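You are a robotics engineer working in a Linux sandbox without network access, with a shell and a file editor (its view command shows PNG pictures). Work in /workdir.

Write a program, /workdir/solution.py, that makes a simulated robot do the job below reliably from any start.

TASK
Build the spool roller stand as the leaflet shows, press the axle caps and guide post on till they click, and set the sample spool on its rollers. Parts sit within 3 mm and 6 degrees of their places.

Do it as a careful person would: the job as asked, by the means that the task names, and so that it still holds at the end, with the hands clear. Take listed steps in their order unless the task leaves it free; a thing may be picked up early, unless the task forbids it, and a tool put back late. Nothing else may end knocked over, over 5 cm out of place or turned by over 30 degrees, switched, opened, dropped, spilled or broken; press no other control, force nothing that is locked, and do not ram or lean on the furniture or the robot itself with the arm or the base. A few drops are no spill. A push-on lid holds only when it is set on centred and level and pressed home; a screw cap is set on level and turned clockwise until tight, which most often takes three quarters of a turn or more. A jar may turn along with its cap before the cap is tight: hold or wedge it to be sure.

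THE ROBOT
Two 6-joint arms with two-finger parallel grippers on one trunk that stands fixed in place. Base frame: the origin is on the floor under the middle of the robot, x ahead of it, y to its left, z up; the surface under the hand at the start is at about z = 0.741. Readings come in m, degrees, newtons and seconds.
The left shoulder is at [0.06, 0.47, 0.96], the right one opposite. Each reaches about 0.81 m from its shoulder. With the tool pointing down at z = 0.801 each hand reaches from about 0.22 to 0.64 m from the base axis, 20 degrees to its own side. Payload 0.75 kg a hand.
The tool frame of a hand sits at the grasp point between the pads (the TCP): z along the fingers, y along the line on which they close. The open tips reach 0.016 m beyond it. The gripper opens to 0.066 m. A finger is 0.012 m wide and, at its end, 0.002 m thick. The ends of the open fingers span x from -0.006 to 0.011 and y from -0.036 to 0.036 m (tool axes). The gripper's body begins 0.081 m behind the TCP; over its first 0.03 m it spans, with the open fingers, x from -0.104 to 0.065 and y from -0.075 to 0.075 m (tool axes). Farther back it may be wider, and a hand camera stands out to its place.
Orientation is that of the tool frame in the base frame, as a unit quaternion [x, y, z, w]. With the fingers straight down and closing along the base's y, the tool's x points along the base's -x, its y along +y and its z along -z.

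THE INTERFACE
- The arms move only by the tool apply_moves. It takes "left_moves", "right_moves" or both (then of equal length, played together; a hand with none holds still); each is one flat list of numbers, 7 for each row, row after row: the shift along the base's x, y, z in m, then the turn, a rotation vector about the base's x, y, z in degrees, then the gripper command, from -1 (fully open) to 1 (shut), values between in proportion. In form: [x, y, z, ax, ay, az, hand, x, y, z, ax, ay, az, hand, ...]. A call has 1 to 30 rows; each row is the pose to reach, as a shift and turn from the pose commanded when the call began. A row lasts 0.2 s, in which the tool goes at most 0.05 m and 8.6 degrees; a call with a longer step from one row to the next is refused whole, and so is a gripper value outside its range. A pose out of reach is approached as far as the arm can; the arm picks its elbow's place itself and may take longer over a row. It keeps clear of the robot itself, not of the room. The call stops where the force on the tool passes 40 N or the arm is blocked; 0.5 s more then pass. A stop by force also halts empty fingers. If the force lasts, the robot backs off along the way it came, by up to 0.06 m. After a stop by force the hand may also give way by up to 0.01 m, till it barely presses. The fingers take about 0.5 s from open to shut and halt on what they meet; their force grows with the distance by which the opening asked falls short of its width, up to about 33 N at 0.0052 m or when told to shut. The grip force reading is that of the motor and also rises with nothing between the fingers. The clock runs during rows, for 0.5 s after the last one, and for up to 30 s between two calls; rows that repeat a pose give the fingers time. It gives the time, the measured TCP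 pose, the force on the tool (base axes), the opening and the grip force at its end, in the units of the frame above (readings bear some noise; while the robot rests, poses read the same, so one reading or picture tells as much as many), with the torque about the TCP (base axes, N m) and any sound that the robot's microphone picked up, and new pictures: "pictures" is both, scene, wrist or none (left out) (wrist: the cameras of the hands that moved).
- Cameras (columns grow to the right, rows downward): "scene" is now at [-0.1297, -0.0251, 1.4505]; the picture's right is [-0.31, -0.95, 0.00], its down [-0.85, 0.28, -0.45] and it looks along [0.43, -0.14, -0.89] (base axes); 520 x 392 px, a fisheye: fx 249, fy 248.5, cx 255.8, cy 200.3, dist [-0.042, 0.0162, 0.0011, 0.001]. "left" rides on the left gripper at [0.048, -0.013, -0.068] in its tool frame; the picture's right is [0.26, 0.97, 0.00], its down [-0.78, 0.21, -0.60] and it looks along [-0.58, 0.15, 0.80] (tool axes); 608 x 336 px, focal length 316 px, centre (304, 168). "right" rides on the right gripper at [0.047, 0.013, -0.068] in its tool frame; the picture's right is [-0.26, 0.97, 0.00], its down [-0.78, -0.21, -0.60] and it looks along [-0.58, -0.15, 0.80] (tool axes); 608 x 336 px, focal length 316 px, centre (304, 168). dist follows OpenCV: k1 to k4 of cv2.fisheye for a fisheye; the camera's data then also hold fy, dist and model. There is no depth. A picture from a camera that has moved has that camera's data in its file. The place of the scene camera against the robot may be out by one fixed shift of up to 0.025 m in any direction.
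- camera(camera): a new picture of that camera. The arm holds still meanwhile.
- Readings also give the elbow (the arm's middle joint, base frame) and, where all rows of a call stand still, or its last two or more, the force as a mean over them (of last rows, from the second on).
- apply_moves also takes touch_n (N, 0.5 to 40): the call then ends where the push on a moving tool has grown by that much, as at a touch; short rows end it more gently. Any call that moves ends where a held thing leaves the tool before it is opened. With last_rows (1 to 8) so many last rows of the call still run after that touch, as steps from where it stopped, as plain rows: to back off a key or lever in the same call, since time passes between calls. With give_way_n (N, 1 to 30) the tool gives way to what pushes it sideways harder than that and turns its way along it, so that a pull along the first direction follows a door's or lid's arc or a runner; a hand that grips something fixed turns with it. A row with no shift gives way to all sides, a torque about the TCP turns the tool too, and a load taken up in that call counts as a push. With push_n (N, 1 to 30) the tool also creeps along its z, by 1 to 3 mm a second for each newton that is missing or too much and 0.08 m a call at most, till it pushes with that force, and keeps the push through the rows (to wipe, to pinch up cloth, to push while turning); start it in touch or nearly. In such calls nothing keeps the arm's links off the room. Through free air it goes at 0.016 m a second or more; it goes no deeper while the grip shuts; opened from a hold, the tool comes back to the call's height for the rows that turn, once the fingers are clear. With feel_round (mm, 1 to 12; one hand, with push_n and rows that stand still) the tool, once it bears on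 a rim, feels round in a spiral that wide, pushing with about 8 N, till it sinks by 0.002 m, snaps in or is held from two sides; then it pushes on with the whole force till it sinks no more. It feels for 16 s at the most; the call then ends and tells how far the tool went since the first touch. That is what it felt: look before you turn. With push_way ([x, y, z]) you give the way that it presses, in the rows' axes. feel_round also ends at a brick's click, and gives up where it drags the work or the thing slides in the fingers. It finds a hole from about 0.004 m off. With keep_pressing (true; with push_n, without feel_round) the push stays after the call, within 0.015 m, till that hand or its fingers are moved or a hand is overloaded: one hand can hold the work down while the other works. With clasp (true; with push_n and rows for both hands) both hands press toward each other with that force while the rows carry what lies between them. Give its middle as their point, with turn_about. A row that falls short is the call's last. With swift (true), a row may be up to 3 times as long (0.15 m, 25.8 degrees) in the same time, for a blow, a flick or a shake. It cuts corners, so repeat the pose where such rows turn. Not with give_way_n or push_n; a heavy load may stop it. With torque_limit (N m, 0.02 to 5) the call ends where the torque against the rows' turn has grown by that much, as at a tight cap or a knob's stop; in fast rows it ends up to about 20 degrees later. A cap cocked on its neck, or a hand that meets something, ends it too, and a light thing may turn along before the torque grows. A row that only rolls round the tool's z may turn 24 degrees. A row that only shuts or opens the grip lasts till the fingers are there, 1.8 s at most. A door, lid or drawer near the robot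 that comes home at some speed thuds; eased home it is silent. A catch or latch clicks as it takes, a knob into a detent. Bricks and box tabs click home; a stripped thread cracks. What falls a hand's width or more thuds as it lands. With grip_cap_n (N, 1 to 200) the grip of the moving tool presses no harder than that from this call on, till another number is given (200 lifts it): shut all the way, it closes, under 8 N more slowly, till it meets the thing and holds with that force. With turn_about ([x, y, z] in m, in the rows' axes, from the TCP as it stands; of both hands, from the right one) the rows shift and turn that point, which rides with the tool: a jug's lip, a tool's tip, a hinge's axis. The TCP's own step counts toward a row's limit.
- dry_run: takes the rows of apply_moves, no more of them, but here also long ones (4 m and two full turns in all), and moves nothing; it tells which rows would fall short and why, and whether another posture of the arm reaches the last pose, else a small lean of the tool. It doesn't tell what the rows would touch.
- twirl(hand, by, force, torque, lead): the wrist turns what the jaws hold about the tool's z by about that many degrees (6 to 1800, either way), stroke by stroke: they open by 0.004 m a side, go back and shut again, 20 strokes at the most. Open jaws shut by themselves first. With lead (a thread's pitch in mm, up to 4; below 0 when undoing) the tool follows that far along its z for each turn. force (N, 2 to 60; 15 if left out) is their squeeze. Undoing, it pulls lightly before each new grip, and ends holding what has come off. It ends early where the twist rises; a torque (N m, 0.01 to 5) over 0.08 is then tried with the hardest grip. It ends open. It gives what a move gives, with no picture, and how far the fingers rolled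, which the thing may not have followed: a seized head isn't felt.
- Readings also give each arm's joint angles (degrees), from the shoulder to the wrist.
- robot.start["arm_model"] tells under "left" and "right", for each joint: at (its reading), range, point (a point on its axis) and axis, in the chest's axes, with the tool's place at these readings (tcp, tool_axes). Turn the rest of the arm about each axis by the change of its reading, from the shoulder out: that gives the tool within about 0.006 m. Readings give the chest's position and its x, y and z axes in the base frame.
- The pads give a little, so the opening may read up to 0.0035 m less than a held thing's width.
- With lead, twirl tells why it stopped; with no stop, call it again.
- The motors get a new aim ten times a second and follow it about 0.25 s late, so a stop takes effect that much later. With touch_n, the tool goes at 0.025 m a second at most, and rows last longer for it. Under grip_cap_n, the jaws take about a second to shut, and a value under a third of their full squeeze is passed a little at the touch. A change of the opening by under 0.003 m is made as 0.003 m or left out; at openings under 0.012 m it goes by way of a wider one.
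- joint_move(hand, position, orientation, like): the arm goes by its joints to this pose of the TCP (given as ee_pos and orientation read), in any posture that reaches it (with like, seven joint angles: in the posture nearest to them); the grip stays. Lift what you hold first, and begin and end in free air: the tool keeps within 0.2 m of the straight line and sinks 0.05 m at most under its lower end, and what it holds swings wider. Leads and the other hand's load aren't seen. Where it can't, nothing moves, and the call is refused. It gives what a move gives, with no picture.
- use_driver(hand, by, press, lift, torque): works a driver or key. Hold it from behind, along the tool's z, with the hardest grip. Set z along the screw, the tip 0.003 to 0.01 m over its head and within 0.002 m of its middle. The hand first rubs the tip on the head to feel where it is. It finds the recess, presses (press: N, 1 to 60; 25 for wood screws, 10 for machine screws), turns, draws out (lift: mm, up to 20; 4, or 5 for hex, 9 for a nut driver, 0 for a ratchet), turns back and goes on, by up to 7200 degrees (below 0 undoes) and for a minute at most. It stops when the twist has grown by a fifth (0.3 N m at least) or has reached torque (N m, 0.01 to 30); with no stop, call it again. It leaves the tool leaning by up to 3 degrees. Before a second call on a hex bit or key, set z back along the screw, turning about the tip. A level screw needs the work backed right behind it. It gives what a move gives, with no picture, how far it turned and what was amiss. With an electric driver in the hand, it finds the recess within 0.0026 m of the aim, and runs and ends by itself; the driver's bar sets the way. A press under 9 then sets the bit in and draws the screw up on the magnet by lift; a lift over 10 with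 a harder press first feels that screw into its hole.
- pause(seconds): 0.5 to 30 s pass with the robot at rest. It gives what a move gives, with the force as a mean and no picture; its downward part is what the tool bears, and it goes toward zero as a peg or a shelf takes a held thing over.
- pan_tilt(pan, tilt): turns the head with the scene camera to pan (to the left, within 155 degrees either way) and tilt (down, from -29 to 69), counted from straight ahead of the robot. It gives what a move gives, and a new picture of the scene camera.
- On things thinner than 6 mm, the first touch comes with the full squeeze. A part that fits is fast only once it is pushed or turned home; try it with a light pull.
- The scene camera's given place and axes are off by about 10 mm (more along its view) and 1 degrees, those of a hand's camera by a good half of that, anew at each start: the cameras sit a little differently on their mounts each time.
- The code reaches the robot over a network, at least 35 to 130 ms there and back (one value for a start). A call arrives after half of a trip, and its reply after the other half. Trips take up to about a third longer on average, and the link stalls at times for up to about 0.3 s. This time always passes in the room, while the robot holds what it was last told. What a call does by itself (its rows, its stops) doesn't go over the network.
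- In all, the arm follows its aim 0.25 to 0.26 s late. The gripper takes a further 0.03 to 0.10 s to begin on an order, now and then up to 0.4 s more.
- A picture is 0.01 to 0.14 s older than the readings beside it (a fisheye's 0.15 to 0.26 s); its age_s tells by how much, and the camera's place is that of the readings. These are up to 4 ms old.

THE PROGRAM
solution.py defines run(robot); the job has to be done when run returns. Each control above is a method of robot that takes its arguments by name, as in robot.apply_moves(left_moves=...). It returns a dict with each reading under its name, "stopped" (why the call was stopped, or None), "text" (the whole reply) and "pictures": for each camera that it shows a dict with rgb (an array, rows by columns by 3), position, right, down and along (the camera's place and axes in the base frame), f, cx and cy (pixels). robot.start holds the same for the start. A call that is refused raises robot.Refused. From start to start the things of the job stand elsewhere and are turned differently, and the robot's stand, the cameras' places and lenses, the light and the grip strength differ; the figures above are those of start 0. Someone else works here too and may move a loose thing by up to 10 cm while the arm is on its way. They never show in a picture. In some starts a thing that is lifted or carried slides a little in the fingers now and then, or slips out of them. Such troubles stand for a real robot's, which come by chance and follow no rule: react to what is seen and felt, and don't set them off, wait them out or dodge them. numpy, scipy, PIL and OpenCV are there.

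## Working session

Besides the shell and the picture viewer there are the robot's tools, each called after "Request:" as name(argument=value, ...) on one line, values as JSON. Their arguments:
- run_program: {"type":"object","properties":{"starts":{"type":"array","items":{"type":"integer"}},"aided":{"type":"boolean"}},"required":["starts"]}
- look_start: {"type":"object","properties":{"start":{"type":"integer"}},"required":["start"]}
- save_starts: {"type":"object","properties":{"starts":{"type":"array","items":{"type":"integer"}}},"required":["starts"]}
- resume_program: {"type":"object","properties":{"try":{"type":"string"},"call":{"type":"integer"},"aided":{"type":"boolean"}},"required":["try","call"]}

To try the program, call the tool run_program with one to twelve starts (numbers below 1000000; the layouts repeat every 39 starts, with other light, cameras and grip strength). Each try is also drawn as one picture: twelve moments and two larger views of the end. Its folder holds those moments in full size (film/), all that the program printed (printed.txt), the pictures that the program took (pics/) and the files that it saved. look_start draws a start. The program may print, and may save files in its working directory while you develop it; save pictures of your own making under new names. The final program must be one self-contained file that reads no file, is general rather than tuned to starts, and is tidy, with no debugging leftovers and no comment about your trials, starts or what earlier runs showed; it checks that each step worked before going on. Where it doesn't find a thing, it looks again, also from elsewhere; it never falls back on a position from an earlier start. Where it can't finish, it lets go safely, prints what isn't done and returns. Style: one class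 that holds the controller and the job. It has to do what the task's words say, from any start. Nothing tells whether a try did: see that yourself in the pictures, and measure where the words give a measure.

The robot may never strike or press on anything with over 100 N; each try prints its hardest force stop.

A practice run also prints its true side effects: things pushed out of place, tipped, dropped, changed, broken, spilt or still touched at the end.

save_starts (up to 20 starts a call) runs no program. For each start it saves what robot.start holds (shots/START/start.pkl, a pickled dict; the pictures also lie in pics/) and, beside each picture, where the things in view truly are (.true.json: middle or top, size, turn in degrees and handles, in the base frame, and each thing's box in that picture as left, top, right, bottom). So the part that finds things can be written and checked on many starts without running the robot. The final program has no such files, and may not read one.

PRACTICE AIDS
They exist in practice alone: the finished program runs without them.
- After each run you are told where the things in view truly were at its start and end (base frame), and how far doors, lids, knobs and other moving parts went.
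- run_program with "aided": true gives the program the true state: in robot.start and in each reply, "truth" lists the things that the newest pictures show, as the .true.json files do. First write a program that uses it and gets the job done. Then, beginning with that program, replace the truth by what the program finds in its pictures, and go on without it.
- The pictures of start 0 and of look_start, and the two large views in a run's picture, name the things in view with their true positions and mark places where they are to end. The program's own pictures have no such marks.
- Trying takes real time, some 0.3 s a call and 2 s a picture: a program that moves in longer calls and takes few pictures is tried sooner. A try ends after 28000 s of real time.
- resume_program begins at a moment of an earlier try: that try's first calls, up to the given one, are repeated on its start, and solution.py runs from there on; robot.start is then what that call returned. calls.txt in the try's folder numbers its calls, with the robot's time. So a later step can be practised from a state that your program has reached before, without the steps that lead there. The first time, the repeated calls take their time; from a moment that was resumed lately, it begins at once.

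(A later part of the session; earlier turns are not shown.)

```bash
cd /workdir && cat src/74_handle.py
```

```text
    # ------------------------------------------------------------ handling

    def recheck(self, thing, views, prior=IN_PLACE):
        """Corrects a thing's pose from fresh views. Returns the fit, or None if the thing is not about there.

        Glints and shadows can hold a fit fast, so a poor one is begun again from poses round about.
        """
        count = 50 if thing.kind.shape.radius < 60 * MM else 4
        jolts = np.random.default_rng(0).normal(size=(count, 6)) @ inv(np.linalg.cholesky(prior))
        best = self.match(thing, views, thing.pose, prior, (8, 5, 3, 2))
        for start in [[(24, 16, 12, 8, 5, 3, 2)]] + [[(5, 3, 2), jolt] for jolt in jolts]:
            if best.support > 0.75 or best.shown < 5:
                break
            found = self.match(thing, views, thing.pose, prior, *start)
            if found.support > best.support + 0.04 and found.shown > 15:
                best = found
        if best.support > 0.5 and best.shown > 15:
            self.shift(thing, best.pose)
            return best
        return None

    def tie(self, view, thing):
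        """Corrects the place of a view's camera by a thing that it should show; tells whether it does."""
        known = thing.pose
        found = self.recheck(thing, [view])
        view.camera = known @ inv(thing.pose) @ view.camera
        self.shift(thing, known)
        return bool(found)

    def pick_station(self, thing, *gone):
        return make_station(thing.kind, thing.pose @ thing.kind.alike, LIFT, self.table,
                            self.bodies(thing, *gone) + self.fence, placed(self.group(thing)[1:], thing.pose))

    def table_station(self, thing, T):
        return make_station(thing.kind, T @ thing.kind.alike, LIFT, self.table, self.bodies(thing) + self.fence)

    def loose_parts(self):
        return [part for part in self.parts if not (part.on or part.lost)]

    def room(self, base, way=()):
        """The space that the base needs on its way to a pose, and that the axles need there."""
        return [(WORK_ROOM, base)] * (self.done < AXLES_DONE) + [(FOOTPRINT, T) for T in way]

    def in_the_way(self, room):
        return [part for part in self.loose_parts()
                if any(collide(shape, T, part.kind.shape, part.pose, 0) for shape, T in room)]

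    def stand(self, stage, base):
        """The bodies of the stand on a base at this pose once so many steps are done, and the others that stay."""
        built = [(BASE.shape, base)] + [(step.kind.shape, base @ step.seat) for step in STEPS[:stage]]
        return built, self.bodies(self.base, *self.parts[:stage], *self.in_the_way(self.room(base))) + self.fence

    def seat_station(self, number, base):
        """Where a step's part is let go, on a base at this pose. A hand that is weak there costs more."""
        step, (built, around) = STEPS[number], self.stand(number + 1, base)
        station = make_station(step.kind, base @ pose(step.way * step.short) @ step.seat @ step.kind.freedom,
                               base[:3, :3] @ step.way * (step.depth + RUN_UP - step.short), self.table, around,
                               built[:-1])
        for costs, side in zip(station.costs, HANDS if step.holds else ()):
            costs += (26 / thrust(step, base, side)) ** 5
        return station

    def backing(self, number, base, pusher):
        """How the other hand holds the base against a pusher's hand, or None."""
        return choose_touch(HANDS[pusher == 'left'], STEPS[number].holds, base, sum(self.stand(number + 1, base), []),
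                            self.table)

    def pressing(self, number, base, ratchets):
        """The best hand and grip for pressing a step's part home, and one of the ratchets if there are any; or None."""
        plans, obstacles = [], sum(self.stand(max(number, self.done) + 1, base), [])
        for (side, other), grip in product((HANDS, HANDS[::-1]), STEPS[number].presses):
            plan = choose_touch(side, [grip], base, obstacles, self.table)
            if plan:
                plan.ratchet = choose_touch(other, ratchets, base, obstacles, self.table,
                                            [body for T in plan.way for body in hand_bodies(T, grip.opening)])
                plan.cost += plan.ratchet.cost if plan.ratchet else 0
                if plan.ratchet or not ratchets:
                    plans.append(plan)
        return min(plans, key=lambda plan: plan.cost, default=None)

    def step_station(self, number, base):
        """A step's seat, with the cost of holding the base added where it has to be held."""
        station = self.seat_station(number, base)
        for costs, side in zip(station.costs, HANDS if STEPS[number].holds else ()):
            backing = self.backing(number, base, side)
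            costs += backing.cost if backing else np.inf
        return station

    def approach(self, arm, tool):
        """Goes in along the fingers from just behind a tool pose."""
        arm.engaged = True
        self.glide(arm, tool @ pose(-Z * 18 * MM), within=1.2 * MM)
        self.glide(arm, tool @ pose(-Z * 2 * MM), stride=9 * MM)
        self.glide(arm, tool, within=0.7 * MM)

    def close_on(self, arm, thing, grip):
        self.approach(arm, thing.pose @ grip.tool)
        self.set_fingers(arm, 0)
        if not -4 * MM < arm.width - grip.width < 2 * MM:
            self.release(arm)
            raise RuntimeError(f'the fingers missed the {thing.kind.name}')

    def seize(self, thing, *targets):
        """Takes hold of a thing with a grip that also serves these stations; returns the arm and the last pose."""
        for _ in range(4):
            if thing.lost:
                self.refind(thing)
            plan = choose_grip(self.pick_station(thing), *targets)
            if not plan:
                break
            arm = self.arms[plan.side]
            self.shift(thing, plan.poses[0])
            self.park(self.other(arm))
            self.set_fingers(arm, plan.grip.opening)
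            self.travel(arm, thing.pose @ plan.grip.tool @ BACK_OFF)
            view = self.look(arm)
            for member in [thing.on] * (thing.on not in (None, self.base)) + [thing]:
                if not self.recheck(member, [view]):
                    self.refind(member)
                    break
            else:
                if norm(gap(plan.poses[0], thing.pose)[:3]) < 8 * MM:
                    self.close_on(arm, thing, plan.grip)
                    arm.load, arm.grip, arm.source, thing.on = thing, plan.grip, (thing.pose, thing.on), None
                    return arm, plan.poses[-1]
        raise RuntimeError(f'the {thing.kind.name} cannot be gripped')

    def lift(self, arm, way=Z):
        for length in 4 * MM, LIFT[2] - 4 * MM:
            self.glide(arm, pose(way * length) @ arm.pose, free=False)
        self.check_grip(arm)

    def gauge(self, thing, views, prior):
        """Corrects a thing's pose by one view after the other; tells whether any of them shows it."""
        seen = False
        for view in views:
            found = self.recheck(thing, [view], prior)
            if found:
                seen, prior = True, inv(inv(prior + found.information) + inv(BETWEEN_HANDS))
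        return seen

    def check_grip(self, arm):
        if arm.width < arm.grip.width - 4 * MM:
            raise RuntimeError(f'the {arm.load.kind.name} slipped out of the fingers')

    def inspect(self, arm, views):
        """Measures how the load really lies in the fingers; tells whether the views show it."""
        self.check_grip(arm)
        prior = certainty((1.5, 0.5, 1.5, 2, 5, 1.5), arm.load.pose, arm.pose @ pose(FINGERTIPS))
        return bool(self.recheck(arm.load, views, prior) or self.gauge(arm.load, views, prior))

    def holding_at(self, arm, T):
        """The tool pose that brings the load to a pose."""
        return T @ inv(arm.load.pose) @ arm.pose

    def release(self, arm):
        """Lets go of whatever the fingers hold or bear on, and draws them back."""
        self.ease_off()
        arm.load = None
        if arm.width > 2 * MM:
            self.set_fingers(arm, min(OPEN, round(arm.width / MM + 9)))
        self.glide(arm, arm.pose @ BACK_OFF, stride=16 * MM)
        arm.engaged = False

    def set_down(self, arm, T, on=None):
        """Puts the load down on the table or on a rack."""
        thing = arm.load
        self.travel(arm, self.holding_at(arm, pose(LIFT) @ T))
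        self.inspect(arm, [self.look(arm)])
        self.glide(arm, self.holding_at(arm, pose(Z * (15 if on else 4) * MM) @ T), within=MM)
        self.glide(arm, self.holding_at(arm, pose(-Z * MM) @ T), stride=6 * MM, free=False)
        self.release(arm)
        self.shift(thing, T)
        thing.on = on

    def move_to_spot(self, thing, T):
        """Sets a thing down elsewhere on the table."""
        arm, goal = self.seize(thing, self.table_station(thing, T))
        self.lift(arm)
        self.set_down(arm, goal)
        self.confirm(thing)

    def confirm(self, thing):
        """Looks whether a thing on the table is where it should be, and else searches for it."""
        if thing.lost or not self.recheck(thing, [self.view_of(thing.pose[:3, 3], 0.13 + thing.kind.shape.radius)], ON_TABLE):
            self.refind(thing)

    def line_up(self, arm, step, seat):
        """Hovers the load before its seat and measures both with the cameras of both hands."""
        tool = self.holding_at(arm, self.base.pose @ seat)
        way, sight = self.base.pose[:3, :3] @ step.way, tool[:3, :3] @ (FINGERTIPS - arm.mount[:3, 3])
        hover = pose(way * (step.depth + RUN_UP)) @ tool
        self.travel(arm, hover @ BACK_OFF)
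        wide = self.look(arm)
        self.glide(arm, hover)
        second = self.view_of(apply(arm.load.pose, step.nose) - way * RUN_UP,
                              0.16 + step.kind.shape.radius, np.cross([way, -way], sight),
                              hand_bodies(tool, OPEN) + hand_bodies(tool @ BACK_OFF, OPEN))
        own = self.look(arm)
        if not self.gauge(self.base, [second, wide, own], IN_PLACE):
            raise RuntimeError('the base does not show where it should be')
        seen = self.inspect(arm, [own] + [second] * self.tie(second, self.base))
        if not seen or step.kind is AXLE and abs(arm.load.pose[:3, 0] @ arm.pose[:3, 2]) > 5.5 * DEG:
            raise RuntimeError(f'the {step.kind.name} lies askew in the fingers')

    def hold_base(self, backing):
        """Grips the base and presses it onto the table; returns the arm that does."""
        arm = self.arms[backing.side]
        self.reach_for(arm, backing.grip)
        self.close_on(arm, self.base, backing.grip)
        arm.stay = arm.q
        self.brace(arm, -Z * HOLD_DOWN)
        return arm

    def reach_for(self, arm, grip):
        """Brings an empty hand before a grip on the stand, and sees from there just where the stand is."""
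        self.set_fingers(arm, grip.opening)
        self.travel(arm, self.base.pose @ grip.tool @ BACK_OFF)
        if not self.recheck(self.base, [self.look(arm)]):
            raise RuntimeError('the base does not show where it should be')

    def brace(self, arm, force):
        """Has a hand that rests on the stand bear on it with a force."""
        arm.push = wrench(force)
        self.hop(arm, self.command(arm, arm.stay, 0))

    def jolt(self, arm, force):
        """Adds a force to the hand's push for a moment."""
        beyond = arm.aim + lead(arm.side, arm.q, wrench(force)) + sag(arm.side, arm.q)
        self.send(arm, [beyond, arm.aim])

    def feed(self, arm, step, home, end, limit, helper=None):
        """Pushes a step's part in till it is so far out, snaps or sticks; returns how far out it is then.

        Home is the tool's pose on the base with the part in its seat. The soft arm would swerve if it were
        just sent beyond what stops it, so slow going is turned into a straight push, up to a limit in newtons.
        """
        def place(out):
            given = apply(helper.pose - forward(helper.side, helper.stay), FINGERTIPS) * [1, 1, 0] if helper else 0
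            return pose(given) @ self.base.pose @ withdrawn(step, out) @ home

        way, snaps = self.base.pose[:3, :3] @ step.way, self.snaps
        out = least = apply(arm.pose - place(0), FINGERTIPS) @ way
        force, stride, trim, stalls = 0, MM, np.zeros(3), 0
        while out > end and self.snaps == snaps and stalls < (9 if helper and limit > 12 else 1):
            try:
                if helper:
                    self.brace(helper, min(0.8 * force, strength(helper.side, helper.pose[:3, 3], way) - 1) * way
                               - Z * HOLD_DOWN)
                arm.push = wrench(-way * force)
                self.drive(arm, inverse(arm.side, pose(trim) @ place(out - stride)), free=False)
                if stalls and force >= limit:
                    self.jolt(arm, -way * min(4 + 2 * stalls, 12))
            except RuntimeError:
                if arm.load:
                    self.check_grip(arm)
                force, stalls = 0.6 * force, stalls + 1
            gain = apply(place(out) - arm.pose, FINGERTIPS) @ way
            out -= gain
            aside = apply(arm.pose - place(out), FINGERTIPS)
            print('dbg feed', f'{force:.0f}{"j" * bool(stalls and force >= limit)}:{out / MM:.1f}', *[(self.base.pose[:3, :3].T @ aside / MM).round(1)[1:]] * int(norm(aside) > 1.5 * MM))
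            if norm(aside) > 12 * MM:
                break
            least, stalls = (out, 0) if out < least - MM else (least, stalls + (force >= limit))
            trim = np.clip(trim - 0.3 * aside * (gain < 4 * MM), -3 * MM, 3 * MM)
            force = np.clip(force + np.clip(2 - gain / MM, -3, 2), 0, limit)
            stride = np.clip(gain, 0.5 * MM, 2 * MM)
        return out

    def ratchet(self, arm):
        """Draws a far bearing onto the axle by its play in the pocket; tells whether the fingers caught it."""
        opening = arm.opening
        self.set_fingers(arm, 4)
        caught = arm.width > 8 * MM
        self.set_fingers(arm, opening)
        self.brace(arm, arm.push[:3])
        return caught

    def squeeze(self, arm, grip, helper):
        """Shuts the fingers like a vice, till a snap or till they get no further; returns the way that is left.

        The hand follows as they close. They can push an axle through one tight bearing, but not through
        two at once, so they take turns with the helper's ratchet.
        """
        snaps, out, clamp, stalls = self.snaps, np.inf, 0, 0
        while (self.snaps == snaps or clamp < 12) and out > -6 * MM and stalls < (4 if out > -MM else 2):
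            before, hardest = arm.width, arm.opening < arm.width / MM - 10.5
            if not hardest:
                self.set_fingers(arm, arm.opening - 3.2)
            elif helper and not self.ratchet(helper):
                break
            clamp, out = self.reply[arm.side + '_grip_force'], arm.width - grip.shut
            self.drive(arm, inverse(arm.side, self.base.pose @ grip.at(out)), free=False)
            stalls = stalls + hardest if before - arm.width < 0.25 * MM else 0
            print('dbg vice', 'r' * int(hardest), round(clamp), round(out / MM, 1))
        arm.push = wrench(-Z * 6)
        self.drive(arm, inverse(arm.side, pose(-Z * 1.5 * MM) @ arm.pose), free=False)
        self.set_fingers(arm, arm.width / MM - 2.5)
        return max(out + 2 * MM, 0)

    def press_home(self, number, out, ratchets=()):
        """Presses a step's part, which stands so far out of its seat, all the way in."""
        step, plan = STEPS[number], self.pressing(number, self.base.pose, ratchets)
        if not plan:
            raise RuntimeError(f'no hand can press the {step.kind.name} home')
        arm, grip = self.arms[plan.side], plan.grip
        helper = plan.ratchet and self.other(arm)
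        self.park(arm if helper else self.other(arm))
        if helper:
            self.reach_for(helper, plan.ratchet.grip)
            self.approach(helper, self.base.pose @ plan.ratchet.grip.tool)
            helper.stay, way = helper.q, self.base.pose[:3, :3] @ step.way
            self.brace(helper, 16 * np.cross(way, np.cross(helper.pose[:3, 2], way)))
        self.reach_for(arm, grip)
        if step.kind is POST:
            self.approach(arm, self.base.pose @ pose(Z * out) @ grip.tool)
            self.feed(arm, step, grip.tool, -12 * MM, 32)
            left = 0
        else:
            self.approach(arm, self.base.pose @ grip.at(min(out, (OPEN - 3) * MM - grip.shut)))
            left = self.squeeze(arm, grip, helper)
        self.parts[number].pose[:3, 3] = apply(self.base.pose, step.seat[:3, 3] + step.way * left)
        self.release(arm)
        if helper:
            self.release(helper)

    def ease_off(self):
        """Takes the push off both hands where they are."""
        holds = [(arm, arm.q, arm.push) for arm in self.arms.values() if arm.push.any()]
        for share, (arm, q, push) in product((0.8, 0.6, 0.4, 0.2, 0), holds):
            arm.push = push * share
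            self.drive(arm, q, free=False)

    def advance(self, arm, step, seat, out, **how):
        """Moves the load till it is so far out of its seat; tells whether it got about there."""
        T = self.base.pose @ withdrawn(step, out) @ seat
        self.glide(arm, self.holding_at(arm, T), focus=apply(T, step.nose), **how)
        return (inv(self.base.pose) @ arm.load.pose - seat)[:3, 3] @ step.way < max(out + 3.5 * MM, step.short + 5 * MM)

    def offer(self, arm, step, seat):
        """Brings the load's nose exactly before the mouth of its seat."""
        self.advance(arm, step, seat, step.depth + RUN_UP - 2 * MM, within=1.2 * MM)
        self.advance(arm, step, seat, step.depth + 2 * MM, stride=3 * MM, within=0.7 * MM)

    def slip_in(self, arm, number, seat):
        """Puts a load that needs no force into its seat and lets go; tells whether it went in.

        Where it comes to stand on the rim, it is slid a little to each side.
        """
        step = STEPS[number]
        asides = [pose(2.2 * MM * np.cross(step.way, axis)) for axis in (0 * X, Y, -Y, X + Z, -X - Z)]
        self.offer(arm, step, seat)
        for out in np.linspace(step.depth, step.short - MM, 5)[1:]:
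            aside = next((T for T in asides if self.advance(arm, step, T @ seat, out, free=False)), None)
            if aside is None:
                self.advance(arm, step, seat, step.depth + RUN_UP, stride=4 * MM, free=False)
                return False
            seat = aside @ seat
        arm.load.on = self.base
        self.release(arm)
        return True

    def thread(self, arm, number, seat):
        """Pushes an axle through the near bearing and the roller, and lets go; tells whether it found the bore."""
        step, known = STEPS[number], self.base.pose
        backing = self.backing(number, known, arm.side)
        if not backing:
            raise RuntimeError('no hand can hold the base')
        helper = self.hold_base(backing)
        self.shift(self.base, known)
        self.recheck(self.base, [self.look(arm)], SLID)
        axle, home = arm.load, self.holding_at(arm, seat)
        if not axle.on:
            self.offer(arm, step, seat)
            if self.feed(arm, step, home, step.depth - 5 * MM, 5, helper) < step.depth - 2.5 * MM:
                axle.on = self.base
        if axle.on:
            out = self.feed(arm, step, home, step.short + MM, min(24, thrust(step, known, arm.side)), helper)
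            axle.pose, arm.load = self.base.pose @ pose(step.way * out) @ seat, None
            self.release(arm)
        else:
            self.ease_off()
            self.advance(arm, step, seat, step.depth + RUN_UP, stride=4 * MM, free=False)
        self.release(helper)
        return bool(axle.on)

    def put_in(self, number):
        """Fetches a step's part and brings it into its seat; where it snags, measures anew and tries again."""
        step, thing = STEPS[number], self.parts[number]
        if thing.on is not self.base:
            self.bring_within_reach(thing, self.step_station(number, self.base.pose))
        known = self.base.pose
        arm, goal = self.seize(thing, self.step_station(number, known))
        seat, seated = pose(step.seat[:3, 3], twist(inv(known) @ goal)[3:]), arm.source[1] is self.base
        begun = seated and step.kind is AXLE
        if begun:
            thing.on = self.base
        else:
            self.lift(arm, known[:3, :3] @ step.way if seated else Z)
        for _ in range(3):
            if not begun:
                self.line_up(arm, step, seat)
            if (self.thread if step.kind is AXLE else self.slip_in)(arm, number, seat):
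                return
        raise RuntimeError(f'the {step.kind.name} does not go in')

    def seating(self, number):
        """Sees how far a step's part stands out of its seat. Infinite if it is not in line with it."""
        step, thing = STEPS[number], self.parts[number]
        tail, T = -0.6 * step.nose, inv(self.base.pose) @ thing.pose
        if step.kind is AXLE:
            T = withdrawn(step, T[0, 3] - step.seat[0, 3], -7) @ frame(step.seat[:3, 3], T[:3, 2] * (Y + Z), np.cross(T[:3, 2], X))
        if thing.on is self.base and self.lies_in(thing, self.base, T, tail):
            T = inv(self.base.pose) @ thing.pose
            offset, askew = apply(T - step.seat, tail), norm(np.cross(T[:3, 0], X))
            print('seat', number, (offset / MM).round(1), round(askew / DEG, 1))
            if norm(np.cross(offset, step.way)) < (7 if step.presses else 2.7) * MM and askew < 12 * DEG:
                return offset @ step.way
        return np.inf
```

```bash
cd /workdir && cat src/76_job.py src/72_look.py
```

```text
    # ------------------------------------------------------------ the job

    def supply(self, number):
        """Where a step's part will be picked up when its turn comes, with the least that this costs."""
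        station = self.pick_station(self.parts[number], self.base, *self.parts[:number])
        choose_grip(station)
        station.least = grip_costs(station).min()
        return station

    def effort(self, number, base, supply, limit):
        """How awkward a step is on a base at this pose, beyond picking up its part. Exact only below a limit."""
        step = STEPS[number]
        unpropped = (overhang(self.outline, (base @ step.seat)[:, 3]) / (7 * MM)) ** 2
        plan = choose_grip(self.step_station(number, base), supply, limit=limit + supply.least - unpropped)
        if plan and step.presses:
            press = self.pressing(number, base, step.ratchets)
            return unpropped + max(plan.cost - supply.least, press.cost) if press else np.inf
        return unpropped + plan.cost - supply.least if plan else np.inf

    def best_way(self, numbers, limit):
        """The slideway to where the hardest of these steps is easiest, and its cost; None unless below a limit."""
        supplies = {n: self.supply(n) for n in sorted(numbers, key=lambda n: STEPS[n].kind not in (AXLE, CAP))}
        supplies = {n: supply for n, supply in supplies.items() if supply.least < np.inf}
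        fixed = self.bodies(self.base, *self.loose_parts())
        spots = [self.base.pose, *free_spots(BASE, self.outline, fixed + self.fence, self.table, 0.02, turns(Z, 24))]
        tolls = np.array([len(self.in_the_way(self.room(T))) + 0.3 * norm(gap(self.base.pose, T)) for T in spots])
        tolls[1:] += 1.2
        worst, best = np.zeros(len(spots)), None
        for (k, T), (n, supply) in product(enumerate(spots), supplies.items()):
            if worst[k] + tolls[k] < limit:
                worst[k] = max(worst[k], grip_costs(supply, self.seat_station(n, T)).min() - supply.least)
        for k in np.argsort(worst + tolls):
            for n, supply in supplies.items():
                if worst[k] + tolls[k] < limit:
                    worst[k] = max(worst[k], self.effort(n, spots[k], supply, limit - tolls[k]))
            if worst[k] + tolls[k] < limit:
                way = slideway(self.base.pose, spots[k], fixed) if k else []
                if way is not None:
                    limit, best = worst[k] + tolls[k] - 0.1, way
        return best, limit

    def bring_within_reach(self, thing, target, keep_out=()):
        """Sets a thing down where a second grip can take it to a target, if no one grip serves or it must make room."""
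        source = self.pick_station(thing)
        direct = not keep_out and choose_grip(source, target)
        limit, best = direct.cost - 3 if direct else np.inf, None
        if limit < grip_costs(source).min() + grip_costs(target).min():
            return
        spots = free_spots(thing.kind, self.outline, self.bodies(thing), self.table, 0.02, turns(Z, 12))
        stops = [self.table_station(thing, T) for T in spots
                 if not any(collide(shape, U, thing.kind.shape, T, 12 * MM) for shape, U in keep_out)]
        for stop in sorted(stops, key=lambda stop: grip_costs(source, stop).min() + grip_costs(stop, target).min()):
            onward = grip_costs(stop, target).min()
            first = onward < limit and choose_grip(source, stop, limit=limit - onward)
            second = first and choose_grip(stop, target, limit=limit - first.cost)
            if second:
                limit, best = first.cost + second.cost - 0.2, stop
        if best:
            self.move_to_spot(thing, best.poses[0])

    def make_room(self, base, way=()):
        """Puts aside the loose parts that hinder the base on its way to a pose, or the work there."""
        room = self.room(base, way)
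        for part in self.in_the_way(room):
            if way or part is not self.parts[self.done]:
                self.bring_within_reach(part, self.seat_station(self.parts.index(part), base), room)

    def slide_base(self, way):
        """Slides the base along, with a new grip wherever the last one gets awkward."""
        stations = [self.table_station(self.base, T) for T in way]
        while stations:
            source = self.pick_station(self.base)
            count = next(count for count in range(len(stations), 0, -1)
                         if count == 1 or choose_grip(source, *stations[:count], limit=2 + 1.5 * count))
            arm, _ = self.seize(self.base, *stations[:count])
            for T in [self.base.pose] + [station.poses[0] for station in stations[:count]]:
                self.glide(arm, self.holding_at(arm, pose(Z * 1.5 * MM) @ T), stride=40 * MM, free=False)
                self.check_grip(arm)
            self.glide(arm, pose(-Z * 1.5 * MM) @ arm.pose, free=False)
            self.release(arm)
            self.confirm(self.base)
            del stations[:count]

    def stage_base(self):
        """Puts the base where the hands can do all the steps that remain, or else the next ones."""
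        way, limit = [], 30
        tolls = {self.done + 1: 10, AXLES_DONE - 2: 7, AXLES_DONE: 2.5, len(STEPS): 0}
        for end in [end for end in tolls if end > self.done]:
            found, cost = self.best_way(range(self.done, end), limit - tolls[end])
            if found is not None:
                way, limit = found, cost + tolls[end]
        if way:
            self.make_room(way[-1], way)
            self.slide_base(way)

    def mount(self, number):
        """Looks at how far a step has got and does the next thing that it needs; tells whether it is done."""
        step, thing = STEPS[number], self.parts[number]
        if thing.lost:
            self.refind(thing)
        out = self.seating(number)
        if thing.snapped or (out < 2.5 * MM and step.kind not in (CAP, POST)):
            return True
        if self.effort(number, self.base.pose, self.supply(number), 6) > 6:
            self.stage_base()
        self.make_room(self.base.pose)
        if out > (step.short + 2.7 * MM if step.kind is AXLE else step.depth - 4 * MM if step.presses else 0):
            self.put_in(number)
            return False
        snaps, again = self.snaps, thing.pressed
        try:
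            if step.kind is CAP and again:
                self.press_home(number - 2, 0)
            thing.pressed = True
            self.press_home(number, out, step.ratchets)
        finally:
            thing.snapped = step.kind is not AXLE and self.snaps > snaps
        return False

    def free_hands(self):
        """Gets both hands clear after a mishap. A part that is still carried goes back where it came from."""
        for arm in sorted(self.arms.values(), key=lambda arm: bool(arm.load)):
            thing = arm.load
            if thing and not thing.on:
                if arm.width > arm.grip.width - 4 * MM:
                    self.set_down(arm, *arm.source)
                else:
                    thing.lost = True
            if arm.engaged:
                self.release(arm)

    def persist(self, action, tries):
        """Repeats an action till it reports success, clearing up after each mishap."""
        trouble = None
        for _ in range(tries):
            try:
                if trouble:
                    self.free_hands()
                    self.confirm(self.base)
                trouble = None
                if action():
                    return
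            except (RuntimeError, self.robot.Refused) as error:
                trouble = error
                print('trouble:', self.done, error)
        raise RuntimeError(trouble or 'it does not go home')

    def prepare(self):
        self.survey()
        self.stage_base()
        self.calibrate_arms(0.2, 0.08, 4)

    def build(self):
        self.prepare()
        for self.done in range(self.done, len(STEPS)):
            self.persist(partial(self.mount, self.done), 7)
        for arm in self.arms.values():
            self.park(arm)


def run(robot):
    Builder(robot).build()
    # ------------------------------------------------------------ what lies where

    def add(self, kind, T=np.eye(4), on=None):
        """Notes a thing, along with what a rack of its kind holds. It counts as lost until it is seen."""
        thing = Record(number=len(self.things), kind=kind, pose=T, on=on, lost=on is None, pressed=False, snapped=False)
        self.things.append(thing)
        for rider, offset in kind.holds:
            self.add(rider, T @ offset, thing)
        return thing

    def family(self, thing):
        return [thing] + [rider for rider in self.things if rider.on is thing]

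    def shift(self, thing, T):
        change = nudge(twist(T)) @ inv(thing.pose)
        for member in self.family(thing):
            member.pose = change @ member.pose

    def group(self, thing):
        """The shapes of a thing and of what lies on it, with their poses in its frame."""
        return [(member.kind.shape, inv(thing.pose) @ member.pose) for member in self.family(thing)]

    def bodies(self, *but):
        """Shape and pose of every thing whose place is known, but for these and what lies on them."""
        return [(thing.kind.shape, thing.pose) for thing in self.things
                if not (thing.on or thing).lost and thing not in but and not (thing.on and thing.on in but)]

    def hand(self, arm):
        return hand_bodies(arm.pose, round(arm.width / MM))

    # ------------------------------------------------------------ looking

    def look(self, arm):
        picture = self.robot.camera(camera=arm.side)['pictures'][arm.side]
        view = make_view(picture['rgb'], arm.pose @ arm.mount, picture['f'], (picture['cx'] - 0.5, picture['cy'] - 0.5))
        view.fingers, view.q, view.hand = finger_shape(round(arm.width / MM, 1)), arm.q, self.hand(self.other(arm))
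        view.hidden = grown(render(view, [(view.fingers, arm.pose)]), 3)
        return view

    def match(self, thing, views, guess, prior, reaches=(16, 12, 8, 5, 3, 2), jolt=np.zeros(6)):
        """Fits a thing and what lies on it to views, with everything else in the way."""
        sights = [(view, self.group(thing), self.bodies(thing) + view.hand) for view in views]
        return fit(sights, guess, prior, reaches, jolt)

    def viewpoints(self, arm, point, distance):
        """Tool poses whose camera sees a point between the fingertips from about so far, and their costs."""
        eye = frame(arm.mount[:3, 3], FINGERTIPS - arm.mount[:3, 3], Y)
        tools, costs = [], []
        for tilt, scale in product((8, 22, 36, 50, 60), (1, 1.25, 1.6, 2.1, 2.8)):
            eyes = turns(Z, 12)[:, None] @ at(turn=Y * (180 - tilt)) @ pose(-Z * distance * scale) @ turns(Z, 12)
            tools.append(pose(point) @ eyes.reshape(-1, 4, 4) @ inv(eye))
            costs.append(0.5 * strain(arm.side, tools[-1]) + ((tilt - 25) / 40) ** 2 + 2 * (scale - 1))
        return np.vstack(tools), np.concatenate(costs)

    def go_first(self, arm, point, tools, costs, obstacles=()):
        """Travels to the cheapest viewpoint with room around it and a free line of sight; tells whether it did."""
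        solid = self.bodies() + self.fence + self.hand(self.other(arm)) + list(obstacles)
        screens = [(shape, inv(T)) for shape, T in solid if not touches(shape, apply(inv(T), [point]), 10 * MM)]
        for T in tools[np.argsort(costs)[:min(400, np.isfinite(costs).sum())]]:
            eye = apply(T, arm.mount[:3, 3])
            if (all(cast(shape, apply(U, eye), apply(U, [point])) > 1 for shape, U in screens)
                    and is_clear(arm.side, T, OPEN, solid, self.table, 25 * MM) and self.route(arm, T)):
                self.travel(arm, T)
                self.set_fingers(arm, OPEN)
                return True
        return False

    def view_of(self, point, distance, sides=(0 * Z,), obstacles=()):
        """A view of a point by whichever free hand gets the better one, if possible from one of these sides."""
        options = []
        for arm in [arm for arm in self.arms.values() if not arm.load]:
            tools, costs = self.viewpoints(arm, point, distance)
            costs += 0.1 * norm(inverse(arm.side, tools) - arm.q, axis=1)
            costs -= 6 * (unit((tools @ arm.mount)[:, :3, 3] - point) @ unit(np.atleast_2d(sides)).T).max(1)
            options.append((arm, tools, costs))
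        for arm, tools, costs in sorted(options, key=lambda option: option[2].min()):
            if not self.other(arm).load:
                self.park(self.other(arm))
            if self.go_first(arm, point, tools, costs, obstacles):
                return self.look(arm)
        raise RuntimeError('no camera gets a view of the place')

    def overviews(self):
        """Views from high up: the middle of the table first, then its sides, then all from other angles."""
        for toward, y in product((Z, Z + 0.5 * Y, Z - 0.5 * Y), (0.14, -0.14, 0.42, -0.42)):
            yield self.view_of(np.array([0.42 - 0.1 * abs(y), y, self.table]), 0.42, toward)

    def sightings(self, thing, view, prior=ON_TABLE, rests=1):
        """The fits of a thing to the patches of its colour in a view, the most convincing first."""
        guesses = detect(view, thing.kind, self.group(thing), thing.kind.rests[:rests], self.table,
                         self.bodies(thing) + view.hand)
        guesses = [guess for guess in guesses
                   if not any(touches(shape, apply(inv(T), [guess.pose[:3, 3]]), MM) for shape, T in self.fence)]
        fits = []
        for guess in guesses[:9]:
            found = self.match(thing, [view], guess.pose, prior)
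            found.merit = found.support * found.shown ** 0.25 * guess.overlap ** 0.5
            if found.support > 0.5 and found.shown > 12:
                fits.append(found)
        return sorted(fits, key=lambda found: -found.merit)

    def find(self, thing, views, rests=1):
        """Looks for a thing in views, and takes a sighting for true once a second, closer view bears it out."""
        thing.on, thing.lost, tried = None, True, []
        for view in views:
            for sighting in self.sightings(thing, view, rests=rests):
                point = sighting.pose[:3, 3]
                if sum(norm(point - other) < 15 * MM for other in tried) > 3 * (sighting.support > 0.8):
                    continue
                tried.append(point)
                closer = self.view_of(point, 0.13 + 1.2 * thing.kind.shape.radius, view.camera[:3, 3] - point)
                fits = [self.match(thing, [closer], sighting.pose, ON_TABLE), *self.sightings(thing, closer, rests=rests)]
                for found in sorted(fits, key=lambda found: -found.support * found.shown ** 0.25):
                    if found.support > 0.6 and found.shown > 15 and norm(found.pose[:3, 3] - point) < 15 * MM:
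                        self.shift(thing, found.pose)
                        thing.lost = False
                        return self.find_hole(thing) if thing.kind is CAP else None
        raise RuntimeError(f'the {thing.kind.name} is nowhere to be seen')

    def find_hole(self, cap):
        """Looks at those ends of a cap that do not face the table, and notes the open one as its front."""
        merits = []
        for _ in range(2):
            cap.pose = cap.pose @ at(turn=Z * 180)
            merits.append(0.1)
            if cap.pose[2, 0] > -0.5:
                view = self.view_of(cap.pose[:3, 3], 0.14, cap.pose[:3, 0] + 0.3 * Z)
                self.recheck(cap, [view])
                merits[-1] = hollowness(view, cap.pose)
                print('dbg hole', round(merits[-1], 3), unit(apply(inv(cap.pose), view.camera[:3, 3]))[0].round(2), round(twist(cap.pose)[5] / DEG))
        if merits[0] > merits[1]:
            cap.pose = cap.pose @ at(turn=Z * 180)

    def empty_seats(self, kind):
        """The free seats for a kind of part, on the racks and on the base."""
        seats = [(rack, seat) for rack in self.things for held, seat in rack.kind.holds if held is kind]
        seats += [(self.base, step.seat) for step in STEPS if step.kind is kind]
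        return [(holder, seat) for holder, seat in seats
                if all(norm((rider.pose - holder.pose @ seat)[:3, 3]) > 8 * MM for rider in self.family(holder))]

    def lies_in(self, thing, holder, seat, focus=0 * X):
        """Looks at a seat from two sides or more. If the thing is about there, notes just how it lies."""
        outward, views = X * np.sign(apply(seat, focus)[0]), []
        thing.on, thing.pose = holder, holder.pose @ seat
        slack = certainty((8 if thing.kind is AXLE else 2, 2, 2, 4, 4, 4), thing.pose, thing.pose @ pose(-focus))
        for toward in Y + 0.6 * outward, -Y + 0.6 * outward, outward:
            view = self.view_of(apply(thing.pose, focus), 0.15 + thing.kind.shape.radius,
                                holder.pose[:3, :3] @ (Z + 0.8 * toward))
            if not (self.tie(view, holder) if views else self.recheck(holder, [view])):
                raise RuntimeError(f'the {holder.kind.name} does not show where it should be')
            views.append(view)
            if len(views) > 1 and self.recheck(thing, views[-2:], slack):
                thing.lost = False
                return True
        thing.on, thing.lost = None, True
        return False

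    def refind(self, thing):
        """Looks for a thing that is not where it was: in the seats below it, around that place, then everywhere."""
        thing.on, thing.lost = None, True
        point = np.r_[thing.pose[:2, 3], self.table]
        for holder, seat in self.empty_seats(thing.kind):
            if norm((holder.pose @ seat)[:2, 3] - point[:2]) < 40 * MM and self.lies_in(thing, holder, seat):
                return
        nearby = (self.view_of(point, 0.3, toward) for toward in (Z, Z - 0.6 * X))
        self.find(thing, (view for views in (nearby, self.overviews()) for view in views), rests=None)

    def calibrate_camera(self, arm):
        """Finds how the camera sits on the hand from its pictures of the fingers."""
        sights = []
        for opening in 20, 44, OPEN:
            self.set_fingers(arm, opening)
            view = self.look(arm)
            view.camera, view.hidden = arm.mount, np.zeros_like(view.hidden)
            sights.append((view, [(view.fingers, np.eye(4))], []))
        found = fit(sights, np.eye(4), certainty((5, 5, 5, 0.6, 0.6, 0.6)), (50, 40, 30, 20, 12, 8, 4, 2, 2))
        arm.mount = inv(found.pose) @ arm.mount

    def circle_base(self, arm, distance, height, count):
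        """Sees the base from postures as unlike as can be, with the fingertips above a height."""
        self.park(self.other(arm))
        point, seen = self.base.pose[:3, 3], []
        tools, costs = self.viewpoints(arm, point, distance)
        costs[(tools[:, 2, 3] < self.table + height) | (tools[:, 2, 2] > -0.65)] = np.inf
        joints, novelty = inverse(arm.side, tools) * [2, 2, 2, 1, 2, 0.5], np.full(len(tools), 2.0)
        for _ in range(count):
            if self.go_first(arm, point, tools, costs - 2 * novelty):
                novelty = np.minimum(novelty, norm(joints - arm.q * [2, 2, 2, 1, 2, 0.5], axis=1))
                for found in self.sightings(self.base, self.look(arm), ANYHOW)[:1]:
                    if found.support > 0.8:
                        seen.append(Record(arm=arm, reading=arm.q - arm.offset, base=inv(arm.pose) @ found.pose,
                                           information=found.information))
        return seen

    def calibrate_arms(self, distance, height, count):
        """Finds the joints' offsets and the table's height that make all views of the base agree."""
        for _ in range(3):
            seen = [sight for arm in self.arms.values() for sight in self.circle_base(arm, distance, height, count)]
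            if len(seen) >= count:
                offsets, sureness, base, misfit = solve_offsets(list(self.arms.values()), seen)
                if misfit < 2.5 * MM:
                    for arm, offset, sure in zip(self.arms.values(), offsets, sureness):
                        arm.offset, arm.sureness = offset, sure
                    for thing in self.things:
                        thing.pose = pose(Z * (base[2, 3] - self.table)) @ thing.pose
                    self.table = base[2, 3]
                    self.shift(self.base, base)
                    self.read(self.reply)
                    return
            self.find_base()
        raise RuntimeError('the views of the base do not agree')

    def find_base(self):
        for view in self.overviews():
            for found in self.sightings(self.base, view, ANYHOW):
                if found.support > 0.8 and found.shown > 100:
                    self.shift(self.base, found.pose)
                    self.base.lost = False
                    return
        raise RuntimeError('the base is nowhere to be seen')

    def survey(self):
        """Calibrates cameras and arms, and finds the whole kit."""
        for arm in self.arms.values():
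            self.anchor(arm)
            self.park(arm)
            self.calibrate_camera(arm)
        self.base = self.add(BASE)
        self.find_base()
        self.calibrate_arms(0.29, 0.19, 6)
        views = tee(self.overviews(), 5)
        axle_rack, bearing_rack = self.add(AXLE_RACK), self.add(BEARING_RACK)
        self.find(axle_rack, views[0])
        self.find(bearing_rack, views[1])
        behind = frame(Z * self.table + self.base.pose[:3, 3] * [1, 1, 0], Z,
                       np.cross(Z, axle_rack.pose[:3, 3] - bearing_rack.pose[:3, 3]))
        depth = max(apply(inv(behind) @ T, shape.corners)[:, 1].max() for shape, T in self.bodies())
        self.fence.append((LEAFLET, behind @ pose(Y * (depth + 5 * MM))))
        for kind, stream in zip((POST, CAP, CAP), views[2:]):
            self.find(self.add(kind), stream)
        for cap in self.things[-2:]:
            if cap.pose[:3, 0] @ behind[:3, 0] < 0:
                print('dbg hole WRONG')
                cap.pose = cap.pose @ at(turn=Z * 180)
        self.outline = np.vstack([apply(T, shape.corners) for shape, T in self.bodies()])
        for step in STEPS:
            self.parts.append(next(thing for thing in self.things if thing.kind is step.kind and thing not in self.parts))
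```

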